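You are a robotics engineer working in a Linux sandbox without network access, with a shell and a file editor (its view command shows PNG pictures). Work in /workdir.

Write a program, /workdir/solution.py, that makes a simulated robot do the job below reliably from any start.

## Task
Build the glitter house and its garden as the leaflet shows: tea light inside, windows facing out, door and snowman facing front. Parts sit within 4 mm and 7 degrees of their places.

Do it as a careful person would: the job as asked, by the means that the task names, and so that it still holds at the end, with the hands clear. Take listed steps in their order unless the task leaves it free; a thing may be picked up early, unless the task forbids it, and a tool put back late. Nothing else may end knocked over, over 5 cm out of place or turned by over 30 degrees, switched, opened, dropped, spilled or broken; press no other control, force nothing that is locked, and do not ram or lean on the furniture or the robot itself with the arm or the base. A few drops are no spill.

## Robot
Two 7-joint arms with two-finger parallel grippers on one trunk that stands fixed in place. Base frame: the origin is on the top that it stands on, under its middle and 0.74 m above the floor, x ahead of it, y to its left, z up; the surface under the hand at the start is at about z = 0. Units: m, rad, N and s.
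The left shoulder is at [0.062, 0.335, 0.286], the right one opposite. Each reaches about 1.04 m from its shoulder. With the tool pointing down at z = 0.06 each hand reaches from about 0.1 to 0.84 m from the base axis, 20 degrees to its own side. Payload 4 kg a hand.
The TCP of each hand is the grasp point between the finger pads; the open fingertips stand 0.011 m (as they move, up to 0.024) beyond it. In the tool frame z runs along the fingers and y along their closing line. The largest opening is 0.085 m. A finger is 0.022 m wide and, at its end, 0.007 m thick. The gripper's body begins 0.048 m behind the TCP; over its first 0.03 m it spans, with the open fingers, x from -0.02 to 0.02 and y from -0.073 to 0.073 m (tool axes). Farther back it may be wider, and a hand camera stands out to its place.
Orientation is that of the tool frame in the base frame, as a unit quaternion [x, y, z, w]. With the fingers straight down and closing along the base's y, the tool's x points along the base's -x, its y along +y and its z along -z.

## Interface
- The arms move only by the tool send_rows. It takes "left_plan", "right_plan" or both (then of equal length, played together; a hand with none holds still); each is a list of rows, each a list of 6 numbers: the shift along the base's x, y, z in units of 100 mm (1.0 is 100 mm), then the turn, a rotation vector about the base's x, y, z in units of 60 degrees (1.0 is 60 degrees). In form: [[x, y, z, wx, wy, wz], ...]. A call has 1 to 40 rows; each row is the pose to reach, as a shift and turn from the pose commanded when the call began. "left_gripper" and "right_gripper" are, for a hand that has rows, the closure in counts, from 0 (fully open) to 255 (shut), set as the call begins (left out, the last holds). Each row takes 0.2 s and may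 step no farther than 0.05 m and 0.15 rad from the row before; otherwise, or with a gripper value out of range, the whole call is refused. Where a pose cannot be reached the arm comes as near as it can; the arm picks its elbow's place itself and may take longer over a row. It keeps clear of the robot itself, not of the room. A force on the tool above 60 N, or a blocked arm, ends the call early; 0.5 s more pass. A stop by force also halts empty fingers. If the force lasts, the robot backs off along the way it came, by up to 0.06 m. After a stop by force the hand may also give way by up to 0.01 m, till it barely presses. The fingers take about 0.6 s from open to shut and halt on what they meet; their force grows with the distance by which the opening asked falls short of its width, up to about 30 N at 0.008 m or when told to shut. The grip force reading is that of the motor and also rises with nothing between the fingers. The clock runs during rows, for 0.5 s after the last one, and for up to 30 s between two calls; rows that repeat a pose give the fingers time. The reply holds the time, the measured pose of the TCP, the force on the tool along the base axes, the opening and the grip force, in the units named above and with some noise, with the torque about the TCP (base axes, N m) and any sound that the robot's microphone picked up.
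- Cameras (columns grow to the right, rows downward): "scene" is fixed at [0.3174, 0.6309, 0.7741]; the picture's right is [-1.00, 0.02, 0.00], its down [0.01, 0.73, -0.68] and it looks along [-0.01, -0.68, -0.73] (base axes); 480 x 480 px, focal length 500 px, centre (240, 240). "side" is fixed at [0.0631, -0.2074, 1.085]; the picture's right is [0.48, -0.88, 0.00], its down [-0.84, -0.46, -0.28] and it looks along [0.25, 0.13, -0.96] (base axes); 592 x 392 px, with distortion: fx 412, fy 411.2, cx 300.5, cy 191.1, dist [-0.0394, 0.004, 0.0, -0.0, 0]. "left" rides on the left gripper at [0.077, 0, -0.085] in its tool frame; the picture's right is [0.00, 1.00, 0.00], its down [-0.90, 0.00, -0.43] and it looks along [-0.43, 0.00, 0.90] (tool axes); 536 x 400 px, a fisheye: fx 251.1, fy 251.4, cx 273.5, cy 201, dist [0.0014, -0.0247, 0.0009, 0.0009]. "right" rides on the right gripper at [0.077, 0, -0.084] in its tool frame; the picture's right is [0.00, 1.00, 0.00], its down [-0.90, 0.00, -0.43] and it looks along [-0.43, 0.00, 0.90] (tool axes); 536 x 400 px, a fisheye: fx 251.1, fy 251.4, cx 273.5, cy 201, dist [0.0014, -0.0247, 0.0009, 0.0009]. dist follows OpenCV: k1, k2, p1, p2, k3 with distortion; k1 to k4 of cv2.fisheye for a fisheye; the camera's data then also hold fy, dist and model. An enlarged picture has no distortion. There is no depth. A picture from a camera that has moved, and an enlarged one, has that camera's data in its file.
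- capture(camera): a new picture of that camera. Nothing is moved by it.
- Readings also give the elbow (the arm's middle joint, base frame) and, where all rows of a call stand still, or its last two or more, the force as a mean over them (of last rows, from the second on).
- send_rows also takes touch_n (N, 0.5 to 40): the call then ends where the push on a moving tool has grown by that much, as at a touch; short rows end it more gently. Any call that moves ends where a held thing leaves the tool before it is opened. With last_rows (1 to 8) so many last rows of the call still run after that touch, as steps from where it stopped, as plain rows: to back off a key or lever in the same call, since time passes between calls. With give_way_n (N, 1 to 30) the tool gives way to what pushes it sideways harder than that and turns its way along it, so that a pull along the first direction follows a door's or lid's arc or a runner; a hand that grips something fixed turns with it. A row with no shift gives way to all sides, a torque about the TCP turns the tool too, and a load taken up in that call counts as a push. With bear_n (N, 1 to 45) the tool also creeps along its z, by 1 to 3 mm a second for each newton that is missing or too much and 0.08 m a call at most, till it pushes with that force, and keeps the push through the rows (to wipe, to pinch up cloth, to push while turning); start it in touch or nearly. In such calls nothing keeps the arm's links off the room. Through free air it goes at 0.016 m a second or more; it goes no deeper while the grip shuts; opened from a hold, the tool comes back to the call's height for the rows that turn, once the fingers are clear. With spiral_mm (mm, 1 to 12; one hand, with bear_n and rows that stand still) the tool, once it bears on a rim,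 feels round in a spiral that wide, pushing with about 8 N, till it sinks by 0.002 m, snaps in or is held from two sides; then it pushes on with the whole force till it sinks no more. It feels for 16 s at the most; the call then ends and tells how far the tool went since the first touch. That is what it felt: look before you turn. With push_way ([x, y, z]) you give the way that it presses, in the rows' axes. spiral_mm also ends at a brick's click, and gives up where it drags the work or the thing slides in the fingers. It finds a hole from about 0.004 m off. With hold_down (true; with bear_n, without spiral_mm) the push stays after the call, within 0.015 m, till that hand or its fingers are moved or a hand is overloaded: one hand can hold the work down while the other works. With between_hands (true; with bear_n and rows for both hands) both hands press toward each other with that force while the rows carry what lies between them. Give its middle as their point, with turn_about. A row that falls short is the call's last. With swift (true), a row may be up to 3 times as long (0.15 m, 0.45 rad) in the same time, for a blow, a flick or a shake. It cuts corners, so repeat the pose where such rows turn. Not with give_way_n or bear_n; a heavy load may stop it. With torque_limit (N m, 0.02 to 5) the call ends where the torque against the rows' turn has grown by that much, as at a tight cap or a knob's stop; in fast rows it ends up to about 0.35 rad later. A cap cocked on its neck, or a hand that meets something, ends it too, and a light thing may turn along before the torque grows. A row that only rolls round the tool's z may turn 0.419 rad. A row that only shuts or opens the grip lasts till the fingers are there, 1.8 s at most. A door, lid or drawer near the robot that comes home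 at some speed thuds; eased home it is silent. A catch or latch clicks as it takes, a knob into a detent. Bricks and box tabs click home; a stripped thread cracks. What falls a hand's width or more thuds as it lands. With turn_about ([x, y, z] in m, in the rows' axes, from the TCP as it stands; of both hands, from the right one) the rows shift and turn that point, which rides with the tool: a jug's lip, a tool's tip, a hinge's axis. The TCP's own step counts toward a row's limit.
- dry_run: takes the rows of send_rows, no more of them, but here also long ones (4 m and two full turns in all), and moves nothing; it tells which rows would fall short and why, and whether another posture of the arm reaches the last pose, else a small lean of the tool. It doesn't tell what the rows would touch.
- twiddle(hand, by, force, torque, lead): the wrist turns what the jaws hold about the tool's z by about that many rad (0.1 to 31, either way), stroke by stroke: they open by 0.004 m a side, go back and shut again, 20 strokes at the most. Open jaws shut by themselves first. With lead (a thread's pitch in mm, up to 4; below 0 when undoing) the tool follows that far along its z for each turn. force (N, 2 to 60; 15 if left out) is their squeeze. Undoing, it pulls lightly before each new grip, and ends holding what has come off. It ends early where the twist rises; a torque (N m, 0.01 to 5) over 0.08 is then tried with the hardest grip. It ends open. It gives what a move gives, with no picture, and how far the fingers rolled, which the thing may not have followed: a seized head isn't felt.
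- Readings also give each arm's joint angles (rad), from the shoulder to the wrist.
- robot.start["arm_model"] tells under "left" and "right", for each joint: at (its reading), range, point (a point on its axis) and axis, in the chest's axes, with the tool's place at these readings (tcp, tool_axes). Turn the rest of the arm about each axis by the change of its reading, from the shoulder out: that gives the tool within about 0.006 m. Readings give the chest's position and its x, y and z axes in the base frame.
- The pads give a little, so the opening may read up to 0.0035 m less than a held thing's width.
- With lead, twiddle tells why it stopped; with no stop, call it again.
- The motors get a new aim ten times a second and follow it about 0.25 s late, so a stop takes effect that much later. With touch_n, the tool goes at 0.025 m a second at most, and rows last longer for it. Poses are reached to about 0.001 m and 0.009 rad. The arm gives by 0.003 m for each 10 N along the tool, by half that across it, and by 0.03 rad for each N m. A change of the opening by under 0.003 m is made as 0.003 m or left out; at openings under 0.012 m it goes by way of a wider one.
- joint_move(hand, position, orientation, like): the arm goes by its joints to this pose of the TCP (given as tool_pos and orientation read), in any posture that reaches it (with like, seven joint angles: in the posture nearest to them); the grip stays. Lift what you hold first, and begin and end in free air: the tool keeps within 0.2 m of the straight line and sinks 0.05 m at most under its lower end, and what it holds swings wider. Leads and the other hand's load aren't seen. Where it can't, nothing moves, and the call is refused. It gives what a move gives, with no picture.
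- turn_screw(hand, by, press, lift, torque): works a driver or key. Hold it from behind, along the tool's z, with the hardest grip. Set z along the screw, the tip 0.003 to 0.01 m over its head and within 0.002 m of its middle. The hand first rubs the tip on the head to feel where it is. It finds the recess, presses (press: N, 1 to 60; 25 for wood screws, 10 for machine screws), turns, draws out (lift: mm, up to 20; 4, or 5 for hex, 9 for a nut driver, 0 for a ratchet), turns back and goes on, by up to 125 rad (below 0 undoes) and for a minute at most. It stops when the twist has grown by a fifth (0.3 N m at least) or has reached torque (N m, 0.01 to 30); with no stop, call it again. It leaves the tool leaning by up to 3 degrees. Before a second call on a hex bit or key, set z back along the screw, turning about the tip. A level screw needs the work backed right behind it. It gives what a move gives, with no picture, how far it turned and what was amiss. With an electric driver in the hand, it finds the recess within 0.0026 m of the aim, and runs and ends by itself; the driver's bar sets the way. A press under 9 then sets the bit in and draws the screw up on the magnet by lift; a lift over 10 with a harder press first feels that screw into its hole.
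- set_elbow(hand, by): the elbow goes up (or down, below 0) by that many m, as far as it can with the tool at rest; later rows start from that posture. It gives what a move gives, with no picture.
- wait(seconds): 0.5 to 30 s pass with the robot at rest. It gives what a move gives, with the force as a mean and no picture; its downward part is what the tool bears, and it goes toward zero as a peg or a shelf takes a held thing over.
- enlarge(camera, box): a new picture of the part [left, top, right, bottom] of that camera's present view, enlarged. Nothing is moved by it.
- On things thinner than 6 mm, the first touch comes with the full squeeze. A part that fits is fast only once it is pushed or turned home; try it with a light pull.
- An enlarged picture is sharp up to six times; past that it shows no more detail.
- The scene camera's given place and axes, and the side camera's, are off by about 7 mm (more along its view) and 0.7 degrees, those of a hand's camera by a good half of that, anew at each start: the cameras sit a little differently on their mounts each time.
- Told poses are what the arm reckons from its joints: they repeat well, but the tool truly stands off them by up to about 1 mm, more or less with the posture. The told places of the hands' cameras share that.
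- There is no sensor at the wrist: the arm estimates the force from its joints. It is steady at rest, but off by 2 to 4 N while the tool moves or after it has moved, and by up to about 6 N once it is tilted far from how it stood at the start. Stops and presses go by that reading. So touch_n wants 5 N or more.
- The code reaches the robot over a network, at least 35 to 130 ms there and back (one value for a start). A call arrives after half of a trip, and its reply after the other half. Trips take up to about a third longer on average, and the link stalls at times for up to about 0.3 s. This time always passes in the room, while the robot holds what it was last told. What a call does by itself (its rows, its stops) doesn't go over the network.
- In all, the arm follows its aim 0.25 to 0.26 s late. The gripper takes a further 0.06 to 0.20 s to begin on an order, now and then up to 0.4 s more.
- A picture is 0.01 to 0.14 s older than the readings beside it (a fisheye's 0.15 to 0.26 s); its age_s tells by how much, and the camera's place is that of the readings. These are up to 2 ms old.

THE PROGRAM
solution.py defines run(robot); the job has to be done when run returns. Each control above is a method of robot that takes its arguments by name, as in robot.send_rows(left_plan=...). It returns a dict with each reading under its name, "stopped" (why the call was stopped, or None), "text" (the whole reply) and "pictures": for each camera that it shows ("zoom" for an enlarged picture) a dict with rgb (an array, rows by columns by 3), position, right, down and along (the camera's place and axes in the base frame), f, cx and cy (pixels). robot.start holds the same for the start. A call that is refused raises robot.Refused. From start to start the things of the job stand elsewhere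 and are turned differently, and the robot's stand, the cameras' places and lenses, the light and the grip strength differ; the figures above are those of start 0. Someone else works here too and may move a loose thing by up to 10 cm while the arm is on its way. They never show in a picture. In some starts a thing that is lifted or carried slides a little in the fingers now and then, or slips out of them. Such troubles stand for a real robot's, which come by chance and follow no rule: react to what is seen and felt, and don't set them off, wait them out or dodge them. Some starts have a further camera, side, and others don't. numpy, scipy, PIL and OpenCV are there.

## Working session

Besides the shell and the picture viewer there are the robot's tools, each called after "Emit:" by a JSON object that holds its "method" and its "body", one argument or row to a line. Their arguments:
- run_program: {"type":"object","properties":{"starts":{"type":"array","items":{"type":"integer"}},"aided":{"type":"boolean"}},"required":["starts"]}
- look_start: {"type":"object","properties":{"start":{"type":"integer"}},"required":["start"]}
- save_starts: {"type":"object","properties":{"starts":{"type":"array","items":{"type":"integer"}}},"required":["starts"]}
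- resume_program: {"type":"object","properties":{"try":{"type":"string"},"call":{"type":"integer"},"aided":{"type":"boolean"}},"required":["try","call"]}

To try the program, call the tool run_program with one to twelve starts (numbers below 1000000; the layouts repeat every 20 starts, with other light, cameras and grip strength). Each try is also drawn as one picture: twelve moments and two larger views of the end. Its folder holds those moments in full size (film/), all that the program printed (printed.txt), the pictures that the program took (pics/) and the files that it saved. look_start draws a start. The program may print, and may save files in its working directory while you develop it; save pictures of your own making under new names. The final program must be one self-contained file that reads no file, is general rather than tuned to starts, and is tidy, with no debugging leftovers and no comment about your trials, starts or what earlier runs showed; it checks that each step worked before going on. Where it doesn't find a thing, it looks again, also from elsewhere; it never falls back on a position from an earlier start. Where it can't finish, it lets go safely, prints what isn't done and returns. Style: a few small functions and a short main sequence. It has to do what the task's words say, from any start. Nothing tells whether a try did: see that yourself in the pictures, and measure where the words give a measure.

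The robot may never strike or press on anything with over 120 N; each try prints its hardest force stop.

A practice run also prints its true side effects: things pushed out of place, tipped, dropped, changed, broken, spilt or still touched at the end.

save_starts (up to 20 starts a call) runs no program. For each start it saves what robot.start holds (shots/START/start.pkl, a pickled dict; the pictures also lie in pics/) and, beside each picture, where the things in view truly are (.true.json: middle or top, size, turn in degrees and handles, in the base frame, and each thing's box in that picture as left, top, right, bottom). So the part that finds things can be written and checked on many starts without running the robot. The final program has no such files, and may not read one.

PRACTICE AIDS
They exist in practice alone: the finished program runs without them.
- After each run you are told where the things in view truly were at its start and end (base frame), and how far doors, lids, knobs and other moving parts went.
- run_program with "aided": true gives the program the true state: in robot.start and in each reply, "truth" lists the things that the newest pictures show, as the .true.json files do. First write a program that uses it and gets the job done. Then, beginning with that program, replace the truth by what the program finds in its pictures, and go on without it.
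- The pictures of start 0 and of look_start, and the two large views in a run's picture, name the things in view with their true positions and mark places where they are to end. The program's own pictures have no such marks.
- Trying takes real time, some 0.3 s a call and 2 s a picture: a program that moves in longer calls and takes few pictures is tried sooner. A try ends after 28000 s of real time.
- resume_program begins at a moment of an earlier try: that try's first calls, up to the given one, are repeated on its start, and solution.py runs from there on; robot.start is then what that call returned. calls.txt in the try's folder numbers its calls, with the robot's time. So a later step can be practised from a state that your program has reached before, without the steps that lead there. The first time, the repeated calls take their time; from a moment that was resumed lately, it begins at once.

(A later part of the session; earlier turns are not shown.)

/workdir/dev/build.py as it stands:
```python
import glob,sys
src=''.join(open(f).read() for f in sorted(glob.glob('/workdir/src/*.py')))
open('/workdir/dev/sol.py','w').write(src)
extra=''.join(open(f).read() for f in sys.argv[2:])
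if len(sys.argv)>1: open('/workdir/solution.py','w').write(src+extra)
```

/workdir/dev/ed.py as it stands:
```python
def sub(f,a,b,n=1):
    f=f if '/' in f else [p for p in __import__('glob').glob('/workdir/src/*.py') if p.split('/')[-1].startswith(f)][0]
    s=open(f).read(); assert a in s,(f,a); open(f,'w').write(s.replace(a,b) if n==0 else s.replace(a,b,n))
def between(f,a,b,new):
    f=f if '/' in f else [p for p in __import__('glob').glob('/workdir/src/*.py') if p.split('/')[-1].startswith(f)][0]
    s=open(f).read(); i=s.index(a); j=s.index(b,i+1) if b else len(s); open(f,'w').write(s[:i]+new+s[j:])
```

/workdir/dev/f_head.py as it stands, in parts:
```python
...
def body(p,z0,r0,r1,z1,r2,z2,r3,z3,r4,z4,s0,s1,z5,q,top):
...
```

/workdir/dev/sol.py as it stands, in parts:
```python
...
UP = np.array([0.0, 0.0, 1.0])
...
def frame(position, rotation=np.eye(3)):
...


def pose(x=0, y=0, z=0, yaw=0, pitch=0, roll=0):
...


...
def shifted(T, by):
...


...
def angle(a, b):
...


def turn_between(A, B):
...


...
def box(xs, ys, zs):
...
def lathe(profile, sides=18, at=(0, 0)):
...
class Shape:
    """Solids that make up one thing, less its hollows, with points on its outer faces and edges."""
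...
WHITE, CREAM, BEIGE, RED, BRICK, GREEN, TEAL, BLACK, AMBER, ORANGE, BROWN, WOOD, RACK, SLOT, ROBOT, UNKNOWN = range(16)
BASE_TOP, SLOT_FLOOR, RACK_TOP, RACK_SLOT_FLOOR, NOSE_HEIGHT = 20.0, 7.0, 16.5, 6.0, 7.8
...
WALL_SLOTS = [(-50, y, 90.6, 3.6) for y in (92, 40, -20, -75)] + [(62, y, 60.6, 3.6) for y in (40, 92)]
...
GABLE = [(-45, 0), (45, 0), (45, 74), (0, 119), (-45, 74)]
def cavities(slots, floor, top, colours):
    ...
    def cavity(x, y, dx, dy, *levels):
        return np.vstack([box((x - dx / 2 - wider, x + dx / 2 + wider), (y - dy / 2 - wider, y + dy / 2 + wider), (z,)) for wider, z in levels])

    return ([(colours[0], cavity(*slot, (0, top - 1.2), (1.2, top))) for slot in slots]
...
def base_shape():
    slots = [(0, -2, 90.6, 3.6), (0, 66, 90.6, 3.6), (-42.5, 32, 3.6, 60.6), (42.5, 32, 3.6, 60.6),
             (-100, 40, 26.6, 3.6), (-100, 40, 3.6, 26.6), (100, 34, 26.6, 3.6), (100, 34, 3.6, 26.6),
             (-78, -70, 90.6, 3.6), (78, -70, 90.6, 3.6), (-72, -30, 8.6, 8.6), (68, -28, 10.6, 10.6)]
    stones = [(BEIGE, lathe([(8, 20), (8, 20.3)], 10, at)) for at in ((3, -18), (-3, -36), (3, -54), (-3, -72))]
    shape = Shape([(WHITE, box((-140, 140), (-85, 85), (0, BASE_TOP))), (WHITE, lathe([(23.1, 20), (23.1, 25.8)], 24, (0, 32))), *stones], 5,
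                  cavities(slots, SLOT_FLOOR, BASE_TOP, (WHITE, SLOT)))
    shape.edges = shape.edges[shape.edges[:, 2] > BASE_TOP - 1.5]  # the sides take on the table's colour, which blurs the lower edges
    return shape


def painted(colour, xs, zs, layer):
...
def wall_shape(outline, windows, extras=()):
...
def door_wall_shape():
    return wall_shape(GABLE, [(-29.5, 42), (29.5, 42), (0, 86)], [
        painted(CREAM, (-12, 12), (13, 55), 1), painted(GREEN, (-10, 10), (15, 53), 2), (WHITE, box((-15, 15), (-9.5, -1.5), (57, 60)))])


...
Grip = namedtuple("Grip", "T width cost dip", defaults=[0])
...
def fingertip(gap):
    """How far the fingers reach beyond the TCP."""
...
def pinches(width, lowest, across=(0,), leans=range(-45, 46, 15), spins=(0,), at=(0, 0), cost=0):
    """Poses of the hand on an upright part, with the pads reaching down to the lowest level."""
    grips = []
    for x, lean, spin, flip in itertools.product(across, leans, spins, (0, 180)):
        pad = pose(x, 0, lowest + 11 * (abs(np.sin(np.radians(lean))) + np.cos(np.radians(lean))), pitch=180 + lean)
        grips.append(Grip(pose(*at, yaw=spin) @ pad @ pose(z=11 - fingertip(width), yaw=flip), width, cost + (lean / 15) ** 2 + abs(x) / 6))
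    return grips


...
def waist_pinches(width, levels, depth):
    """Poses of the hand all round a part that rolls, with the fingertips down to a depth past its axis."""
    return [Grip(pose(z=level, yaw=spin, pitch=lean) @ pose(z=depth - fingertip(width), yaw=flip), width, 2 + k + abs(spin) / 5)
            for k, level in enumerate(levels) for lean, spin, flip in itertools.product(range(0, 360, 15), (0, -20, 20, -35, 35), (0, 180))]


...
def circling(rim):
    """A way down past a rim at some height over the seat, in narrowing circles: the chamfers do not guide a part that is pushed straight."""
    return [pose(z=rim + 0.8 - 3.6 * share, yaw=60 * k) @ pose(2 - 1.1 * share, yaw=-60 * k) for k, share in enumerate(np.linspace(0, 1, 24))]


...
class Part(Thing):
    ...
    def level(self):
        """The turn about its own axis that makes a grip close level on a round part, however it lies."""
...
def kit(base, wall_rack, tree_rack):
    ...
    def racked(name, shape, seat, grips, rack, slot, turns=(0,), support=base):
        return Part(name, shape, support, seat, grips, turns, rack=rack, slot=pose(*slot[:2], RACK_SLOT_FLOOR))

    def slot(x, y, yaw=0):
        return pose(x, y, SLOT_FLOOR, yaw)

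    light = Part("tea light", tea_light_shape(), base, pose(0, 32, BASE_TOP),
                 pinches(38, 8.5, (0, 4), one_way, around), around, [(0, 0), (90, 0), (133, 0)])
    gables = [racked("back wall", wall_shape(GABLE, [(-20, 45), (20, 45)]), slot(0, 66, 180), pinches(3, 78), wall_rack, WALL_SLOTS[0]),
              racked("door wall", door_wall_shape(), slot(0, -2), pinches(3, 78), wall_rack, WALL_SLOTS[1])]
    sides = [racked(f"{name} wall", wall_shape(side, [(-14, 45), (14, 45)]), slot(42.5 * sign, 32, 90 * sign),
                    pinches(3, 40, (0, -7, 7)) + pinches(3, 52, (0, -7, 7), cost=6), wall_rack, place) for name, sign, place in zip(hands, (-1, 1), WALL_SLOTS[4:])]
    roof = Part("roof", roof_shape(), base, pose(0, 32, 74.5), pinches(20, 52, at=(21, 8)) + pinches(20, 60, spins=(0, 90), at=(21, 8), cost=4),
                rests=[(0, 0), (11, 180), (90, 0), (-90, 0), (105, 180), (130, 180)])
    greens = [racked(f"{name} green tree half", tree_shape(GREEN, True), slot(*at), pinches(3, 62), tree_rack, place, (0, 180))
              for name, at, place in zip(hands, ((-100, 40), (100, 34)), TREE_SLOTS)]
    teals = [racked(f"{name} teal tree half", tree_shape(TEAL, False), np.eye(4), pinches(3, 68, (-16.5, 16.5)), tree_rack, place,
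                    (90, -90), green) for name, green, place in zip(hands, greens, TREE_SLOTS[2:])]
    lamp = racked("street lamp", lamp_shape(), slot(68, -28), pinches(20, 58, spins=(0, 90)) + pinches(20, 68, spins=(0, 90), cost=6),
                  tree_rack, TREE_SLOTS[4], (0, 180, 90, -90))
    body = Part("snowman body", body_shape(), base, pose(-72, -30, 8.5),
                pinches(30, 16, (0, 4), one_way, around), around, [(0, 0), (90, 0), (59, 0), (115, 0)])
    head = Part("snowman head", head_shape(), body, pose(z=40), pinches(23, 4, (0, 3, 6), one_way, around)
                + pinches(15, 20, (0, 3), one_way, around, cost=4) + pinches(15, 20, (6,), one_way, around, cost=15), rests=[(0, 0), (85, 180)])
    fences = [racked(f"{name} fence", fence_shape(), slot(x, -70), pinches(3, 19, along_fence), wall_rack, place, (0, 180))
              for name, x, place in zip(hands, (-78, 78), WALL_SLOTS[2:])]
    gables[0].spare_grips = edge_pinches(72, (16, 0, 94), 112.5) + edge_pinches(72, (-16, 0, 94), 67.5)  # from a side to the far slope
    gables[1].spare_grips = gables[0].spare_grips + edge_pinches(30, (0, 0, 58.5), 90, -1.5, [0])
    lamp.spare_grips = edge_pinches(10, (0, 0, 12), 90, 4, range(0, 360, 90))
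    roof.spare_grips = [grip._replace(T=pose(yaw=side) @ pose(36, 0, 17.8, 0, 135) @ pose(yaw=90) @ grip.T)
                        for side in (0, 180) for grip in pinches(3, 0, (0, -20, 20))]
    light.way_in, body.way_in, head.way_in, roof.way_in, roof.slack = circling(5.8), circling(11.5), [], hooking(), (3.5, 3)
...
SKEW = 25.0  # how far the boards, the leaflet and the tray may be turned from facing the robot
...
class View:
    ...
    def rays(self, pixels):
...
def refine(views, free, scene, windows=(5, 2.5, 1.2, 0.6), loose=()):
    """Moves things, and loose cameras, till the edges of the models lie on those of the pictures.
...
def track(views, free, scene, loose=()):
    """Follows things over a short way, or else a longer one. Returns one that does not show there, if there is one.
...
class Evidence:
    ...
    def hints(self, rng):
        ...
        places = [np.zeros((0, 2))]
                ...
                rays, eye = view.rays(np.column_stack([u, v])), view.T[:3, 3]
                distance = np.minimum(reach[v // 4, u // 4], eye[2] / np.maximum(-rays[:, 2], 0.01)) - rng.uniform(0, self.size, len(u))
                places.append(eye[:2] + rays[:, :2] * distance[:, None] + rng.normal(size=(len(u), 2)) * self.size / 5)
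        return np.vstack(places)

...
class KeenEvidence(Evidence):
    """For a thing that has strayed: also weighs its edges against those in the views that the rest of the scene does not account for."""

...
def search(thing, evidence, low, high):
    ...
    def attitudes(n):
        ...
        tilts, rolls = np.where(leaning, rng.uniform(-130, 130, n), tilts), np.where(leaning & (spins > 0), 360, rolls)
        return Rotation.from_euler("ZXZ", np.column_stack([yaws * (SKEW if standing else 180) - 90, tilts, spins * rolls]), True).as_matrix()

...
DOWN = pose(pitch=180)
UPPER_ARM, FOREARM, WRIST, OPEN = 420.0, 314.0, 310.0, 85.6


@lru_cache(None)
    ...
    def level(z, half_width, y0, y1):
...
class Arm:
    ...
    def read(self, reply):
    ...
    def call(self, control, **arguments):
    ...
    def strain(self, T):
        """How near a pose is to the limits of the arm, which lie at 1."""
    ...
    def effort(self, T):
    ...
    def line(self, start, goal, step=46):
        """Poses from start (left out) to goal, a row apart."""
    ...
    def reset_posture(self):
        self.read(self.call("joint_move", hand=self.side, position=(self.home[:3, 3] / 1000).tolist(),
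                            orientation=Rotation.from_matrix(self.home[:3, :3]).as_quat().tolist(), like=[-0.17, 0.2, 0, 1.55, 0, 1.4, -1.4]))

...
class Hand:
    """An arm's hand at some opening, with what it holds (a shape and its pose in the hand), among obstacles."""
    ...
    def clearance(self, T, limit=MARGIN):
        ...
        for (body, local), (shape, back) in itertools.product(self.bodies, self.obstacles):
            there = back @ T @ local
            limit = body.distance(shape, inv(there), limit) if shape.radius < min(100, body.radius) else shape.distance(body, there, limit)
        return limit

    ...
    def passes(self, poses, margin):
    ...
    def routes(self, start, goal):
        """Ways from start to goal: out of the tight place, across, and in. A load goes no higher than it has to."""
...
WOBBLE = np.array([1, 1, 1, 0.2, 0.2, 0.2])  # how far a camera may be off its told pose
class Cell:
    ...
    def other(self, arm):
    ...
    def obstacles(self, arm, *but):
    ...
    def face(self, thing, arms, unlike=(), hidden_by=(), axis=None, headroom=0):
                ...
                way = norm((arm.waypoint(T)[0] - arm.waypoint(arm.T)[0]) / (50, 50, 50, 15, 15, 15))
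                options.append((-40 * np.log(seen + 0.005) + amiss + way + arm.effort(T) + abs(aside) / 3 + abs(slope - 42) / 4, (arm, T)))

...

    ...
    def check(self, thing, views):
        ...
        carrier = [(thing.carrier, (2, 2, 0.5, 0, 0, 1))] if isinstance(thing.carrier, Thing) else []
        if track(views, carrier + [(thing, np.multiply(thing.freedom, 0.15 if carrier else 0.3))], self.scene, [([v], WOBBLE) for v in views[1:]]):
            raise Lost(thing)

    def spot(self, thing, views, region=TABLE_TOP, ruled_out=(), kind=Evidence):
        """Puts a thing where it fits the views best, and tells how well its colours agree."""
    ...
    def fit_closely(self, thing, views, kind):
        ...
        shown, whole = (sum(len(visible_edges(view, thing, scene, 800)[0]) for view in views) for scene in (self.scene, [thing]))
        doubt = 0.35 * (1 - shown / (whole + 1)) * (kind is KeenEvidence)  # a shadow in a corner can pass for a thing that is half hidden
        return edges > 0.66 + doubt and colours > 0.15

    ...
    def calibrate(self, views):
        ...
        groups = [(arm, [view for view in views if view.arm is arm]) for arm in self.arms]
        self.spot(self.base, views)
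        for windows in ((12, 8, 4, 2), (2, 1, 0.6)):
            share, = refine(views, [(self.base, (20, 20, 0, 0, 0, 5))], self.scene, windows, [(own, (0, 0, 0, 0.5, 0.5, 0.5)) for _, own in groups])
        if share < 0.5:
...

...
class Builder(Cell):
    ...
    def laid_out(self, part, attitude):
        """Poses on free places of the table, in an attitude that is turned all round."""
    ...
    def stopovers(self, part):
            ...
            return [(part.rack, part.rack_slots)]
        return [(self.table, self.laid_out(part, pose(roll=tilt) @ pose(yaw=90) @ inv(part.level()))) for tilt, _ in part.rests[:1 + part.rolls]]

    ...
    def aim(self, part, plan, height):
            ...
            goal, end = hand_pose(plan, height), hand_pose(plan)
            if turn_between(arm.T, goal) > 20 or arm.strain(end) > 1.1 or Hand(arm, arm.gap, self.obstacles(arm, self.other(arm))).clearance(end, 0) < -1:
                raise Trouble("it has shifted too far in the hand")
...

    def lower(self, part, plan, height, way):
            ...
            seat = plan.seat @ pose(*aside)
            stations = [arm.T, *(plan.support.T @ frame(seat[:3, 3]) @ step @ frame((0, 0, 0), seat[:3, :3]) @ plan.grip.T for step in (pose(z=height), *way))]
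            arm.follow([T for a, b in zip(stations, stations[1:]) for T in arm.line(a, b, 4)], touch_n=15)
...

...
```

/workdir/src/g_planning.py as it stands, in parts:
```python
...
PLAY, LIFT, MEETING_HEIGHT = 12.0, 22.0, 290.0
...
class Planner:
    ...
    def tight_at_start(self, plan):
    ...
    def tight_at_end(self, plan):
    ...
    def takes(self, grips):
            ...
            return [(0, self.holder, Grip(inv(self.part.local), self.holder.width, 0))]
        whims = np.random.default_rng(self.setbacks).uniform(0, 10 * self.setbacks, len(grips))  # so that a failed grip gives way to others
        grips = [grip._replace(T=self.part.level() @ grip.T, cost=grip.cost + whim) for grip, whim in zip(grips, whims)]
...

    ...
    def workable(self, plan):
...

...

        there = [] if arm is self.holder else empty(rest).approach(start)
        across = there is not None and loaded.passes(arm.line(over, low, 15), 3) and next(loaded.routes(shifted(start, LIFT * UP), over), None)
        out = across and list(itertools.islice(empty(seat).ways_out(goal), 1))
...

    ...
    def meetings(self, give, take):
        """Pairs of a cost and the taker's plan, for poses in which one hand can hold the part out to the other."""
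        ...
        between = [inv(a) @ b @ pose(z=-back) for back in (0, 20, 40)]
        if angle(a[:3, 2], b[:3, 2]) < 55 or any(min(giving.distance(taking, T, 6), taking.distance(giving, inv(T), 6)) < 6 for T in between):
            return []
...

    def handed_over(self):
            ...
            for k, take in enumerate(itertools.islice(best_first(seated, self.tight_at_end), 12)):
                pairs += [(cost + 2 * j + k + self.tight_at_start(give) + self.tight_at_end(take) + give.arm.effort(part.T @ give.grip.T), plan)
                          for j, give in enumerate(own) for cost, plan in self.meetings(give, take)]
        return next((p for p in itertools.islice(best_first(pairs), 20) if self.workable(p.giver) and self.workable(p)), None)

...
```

```bash
cd /workdir/dev; export OMP_NUM_THREADS=1; cat /tmp/fakeall.txt | grep -c clock; cat > _e.py <<'E'
from ed import *
sub('b','''        return np.vstack([box((x - dx / 2 - wider, x + dx / 2 + wider), (y - dy / 2 - wider, y + dy / 2 + wider), (z,)) for wider, z in levels])''',
'''        return np.vstack([box((x - dx / 2 - wider, x + dx / 2 + wider), (y - dy / 2 - wider, y + dy / 2 + wider), (z,))
                          for wider, z in levels])''')
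sub('b','''    shape = Shape([(WHITE, box((-140, 140), (-85, 85), (0, BASE_TOP))), (WHITE, lathe([(23.1, 20), (23.1, 25.8)], 24, (0, 32))), *stones], 5,
''','''    ring = WHITE, lathe([(23.1, 20), (23.1, 25.8)], 24, (0, 32))
    shape = Shape([(WHITE, box((-140, 140), (-85, 85), (0, BASE_TOP))), ring, *stones], 5,
''')
sub('b','''    return wall_shape(GABLE, [(-29.5, 42), (29.5, 42), (0, 86)], [
        painted(CREAM, (-12, 12), (13, 55), 1), painted(GREEN, (-10, 10), (15, 53), 2), (WHITE, box((-15, 15), (-9.5, -1.5), (57, 60)))])''',
'''    door = [painted(CREAM, (-12, 12), (13, 55), 1), painted(GREEN, (-10, 10), (15, 53), 2)]
    canopy = WHITE, box((-15, 15), (-9.5, -1.5), (57, 60))
    return wall_shape(GABLE, [(-29.5, 42), (29.5, 42), (0, 86)], [*door, canopy])''')
sub('b','''        grips.append(Grip(pose(*at, yaw=spin) @ pad @ pose(z=11 - fingertip(width), yaw=flip), width, cost + (lean / 15) ** 2 + abs(x) / 6))''',
'''        hand = pose(*at, yaw=spin) @ pad @ pose(z=11 - fingertip(width), yaw=flip)
        grips.append(Grip(hand, width, cost + (lean / 15) ** 2 + abs(x) / 6))''')
sub('b','''            for k, level in enumerate(levels) for lean, spin, flip in itertools.product(range(0, 360, 15), (0, -20, 20, -35, 35), (0, 180))]''',
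'''            for k, level in enumerate(levels)
            for lean, spin, flip in itertools.product(range(0, 360, 15), (0, -20, 20, -35, 35), (0, 180))]''')
sub('b','''    """A way down past a rim at some height over the seat, in narrowing circles: the chamfers do not guide a part that is pushed straight."""
    return [pose(z=rim + 0.8 - 3.6 * share, yaw=60 * k) @ pose(2 - 1.1 * share, yaw=-60 * k) for k, share in enumerate(np.linspace(0, 1, 24))]''',
'''    """A way down past a rim at some height over the seat, in narrowing circles, so that the part finds its slot."""
    return [pose(z=rim + 0.8 - 3.6 * share, yaw=60 * k) @ pose(2 - 1.1 * share, yaw=-60 * k)
            for k, share in enumerate(np.linspace(0, 1, 24))]''')
sub('b','''    gables = [racked("back wall", wall_shape(GABLE, [(-20, 45), (20, 45)]), slot(0, 66, 180), pinches(3, 78), wall_rack, WALL_SLOTS[0]),''',
'''    gables = [racked("back wall", wall_shape(GABLE, [(-20, 45), (20, 45)]), slot(0, 66, 180), pinches(3, 78),
                     wall_rack, WALL_SLOTS[0]),''')
sub('b''',''' cost=6), wall_rack, place) for name, sign, place in zip(hands, (-1, 1), WALL_SLOTS[4:])]''',''' cost=6), wall_rack, place)
             for name, sign, place in zip(hands, (-1, 1), WALL_SLOTS[4:])]''')
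sub('b','''pose(0, 32, 74.5), pinches(20, 52''','''pose(0, 32, 74.5),
                pinches(20, 52''')
sub('b''',''' cost=15), rests=[(0, 0), (85, 180)])''',''' cost=15),
                rests=[(0, 0), (85, 180)])''')
sub('c','''                distance = np.minimum(reach[v // 4, u // 4], eye[2] / np.maximum(-rays[:, 2], 0.01)) - rng.uniform(0, self.size, len(u))
''','''                behind = np.minimum(reach[v // 4, u // 4], eye[2] / np.maximum(-rays[:, 2], 0.01))
                distance = behind - rng.uniform(0, self.size, len(u))
''')
sub('c','For a thing that has strayed: also weighs its edges against those in the views that the rest of the scene does not account for.','For a thing that has strayed: also weighs its edges against those that the rest of the scene does not account for.')
sub('c','''        return Rotation.from_euler("ZXZ", np.column_stack([yaws * (SKEW if standing else 180) - 90, tilts, spins * rolls]), True).as_matrix()''',
'''        turns = np.column_stack([yaws * (SKEW if standing else 180) - 90, tilts, spins * rolls])
        return Rotation.from_euler("ZXZ", turns, True).as_matrix()''')
sub('d','''        self.read(self.call("joint_move", hand=self.side, position=(self.home[:3, 3] / 1000).tolist(),
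                            orientation=Rotation.from_matrix(self.home[:3, :3]).as_quat().tolist(), like=[-0.17, 0.2, 0, 1.55, 0, 1.4, -1.4]))''',
'''        position, turn = self.home[:3, 3] / 1000, Rotation.from_matrix(self.home[:3, :3]).as_quat()
        self.read(self.call("joint_move", hand=self.side, position=position.tolist(), orientation=turn.tolist(), like=ELBOW_UP))''')
sub('d','''310.0, 85.6
''','''310.0, 85.6
ELBOW_UP = [-0.17, 0.2, 0, 1.55, 0, 1.4, -1.4]  # joint angles, rad
''')
sub('e','''            there = back @ T @ local
            limit = body.distance(shape, inv(there), limit) if shape.radius < min(100, body.radius) else shape.distance(body, there, limit)''',
'''            there, small = back @ T @ local, shape.radius < min(100, body.radius)
            limit = body.distance(shape, inv(there), limit) if small else shape.distance(body, there, limit)''')
sub('f','''                options.append((-40 * np.log(seen + 0.005) + amiss + way + arm.effort(T) + abs(aside) / 3 + abs(slope - 42) / 4, (arm, T)))''',
'''                awkward = arm.effort(T) + abs(aside) / 3 + abs(slope - 42) / 4
                options.append((-40 * np.log(seen + 0.005) + amiss + way + awkward, (arm, T)))''')
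sub('f','''        if track(views, carrier + [(thing, np.multiply(thing.freedom, 0.15 if carrier else 0.3))], self.scene, [([v], WOBBLE) for v in views[1:]]):''',
'''        free = carrier + [(thing, np.multiply(thing.freedom, 0.15 if carrier else 0.3))]
        if track(views, free, self.scene, [([view], WOBBLE) for view in views[1:]]):''')
sub('f','''  # a shadow in a corner can pass for a thing that is half hidden''','''  # a shadow can pass for a half hidden thing''')
sub('f','''        self.spot(self.base, views)
        for windows in ((12, 8, 4, 2), (2, 1, 0.6)):
            share, = refine(views, [(self.base, (20, 20, 0, 0, 0, 5))], self.scene, windows, [(own, (0, 0, 0, 0.5, 0.5, 0.5)) for _, own in groups])''',
'''        cameras = [(own, (0, 0, 0, 0.5, 0.5, 0.5)) for _, own in groups]
        self.spot(self.base, views)
        for windows in ((12, 8, 4, 2), (2, 1, 0.6)):
            share, = refine(views, [(self.base, (20, 20, 0, 0, 0, 5))], self.scene, windows, cameras)''')
sub('g','''len(grips))  # so that a failed grip gives way to others''','''len(grips))  # lets a failed grip give way''')
sub('g','''        across = there is not None and loaded.passes(arm.line(over, low, 15), 3) and next(loaded.routes(shifted(start, LIFT * UP), over), None)''',
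'''        down = there is not None and loaded.passes(arm.line(over, low, 15), 3)
        across = down and next(loaded.routes(shifted(start, LIFT * UP), over), None)''')
sub('g','''        if angle(a[:3, 2], b[:3, 2]) < 55 or any(min(giving.distance(taking, T, 6), taking.distance(giving, inv(T), 6)) < 6 for T in between):''',
'''        gaps = (min(giving.distance(taking, T, 6), taking.distance(giving, inv(T), 6)) for T in between)
        if angle(a[:3, 2], b[:3, 2]) < 55 or any(gap < 6 for gap in gaps):''')
sub('g','''                pairs += [(cost + 2 * j + k + self.tight_at_start(give) + self.tight_at_end(take) + give.arm.effort(part.T @ give.grip.T), plan)
                          for j, give in enumerate(own) for cost, plan in self.meetings(give, take)]''',
'''                for j, give in enumerate(own):
                    ends = 2 * j + k + self.tight_at_start(give) + self.tight_at_end(take) + give.arm.effort(part.T @ give.grip.T)
                    pairs += [(cost + ends, plan) for cost, plan in self.meetings(give, take)]''')
sub('h','''        return [(self.table, self.laid_out(part, pose(roll=tilt) @ pose(yaw=90) @ inv(part.level()))) for tilt, _ in part.rests[:1 + part.rolls]]''',
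'''        attitudes = [pose(roll=tilt) @ pose(yaw=90) @ inv(part.level()) for tilt, _ in part.rests[:1 + part.rolls]]
        return [(self.table, self.laid_out(part, attitude)) for attitude in attitudes]''')
sub('h','''            if turn_between(arm.T, goal) > 20 or arm.strain(end) > 1.1 or Hand(arm, arm.gap, self.obstacles(arm, self.other(arm))).clearance(end, 0) < -1:''',
'''            room = Hand(arm, arm.gap, self.obstacles(arm, self.other(arm))).clearance(end, 0)
            if turn_between(arm.T, goal) > 20 or arm.strain(end) > 1.1 or room < -1:''')
sub('h','''            stations = [arm.T, *(plan.support.T @ frame(seat[:3, 3]) @ step @ frame((0, 0, 0), seat[:3, :3]) @ plan.grip.T for step in (pose(z=height), *way))]''',
'''            place, hold = plan.support.T @ frame(seat[:3, 3]), frame((0, 0, 0), seat[:3, :3]) @ plan.grip.T
            stations = [arm.T, *(place @ step @ hold for step in (pose(z=height), *way))]''')
E
python3 _e.py; sleep 420; grep -c clock /tmp/fakeall.txt; grep -i "stuck\|trouble\|NO PLAN\|Error" /tmp/fakeall.txt
```

```text
0
0
```

```bash
cd /workdir/dev; for i in $(seq 50); do pgrep -f fake.py >/dev/null || break; sleep 10; done; grep -c clock /tmp/fakeall.txt; grep -i "stuck\|trouble\|NO PLAN\|Error" /tmp/fakeall.txt; export OMP_NUM_THREADS=1; python3 build.py x; python3 fake.py 2 | tail -12; rm -rf /tmp/src_028; cp -r ../src /tmp/src_028; tail -5 ../solution.py
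```

```text
20
2 tour 14
    roof:r l18/15 r8.0/8.0 s0.51/0.60 h14 t1
    right green :r l15/15 r8.0/8.0 s0.69/0.46 h20 t0
    street lamp:r l30/30 r8.0/5.7 s0.79/0.71 h20 t1
    snowman head:r l37/45 r3.6/1.6 s0.97/0.98 h14 t1
    right fence:r l15/15 r8.0/5.5 s0.68/0.84 h20 t1
   clock 1150 cpu 54
    for arm in builder.arms:
        try:
            builder.finish(arm)
        except Trouble as trouble:
            print(f"The {arm.side} hand is not clear, as {trouble}.")
```

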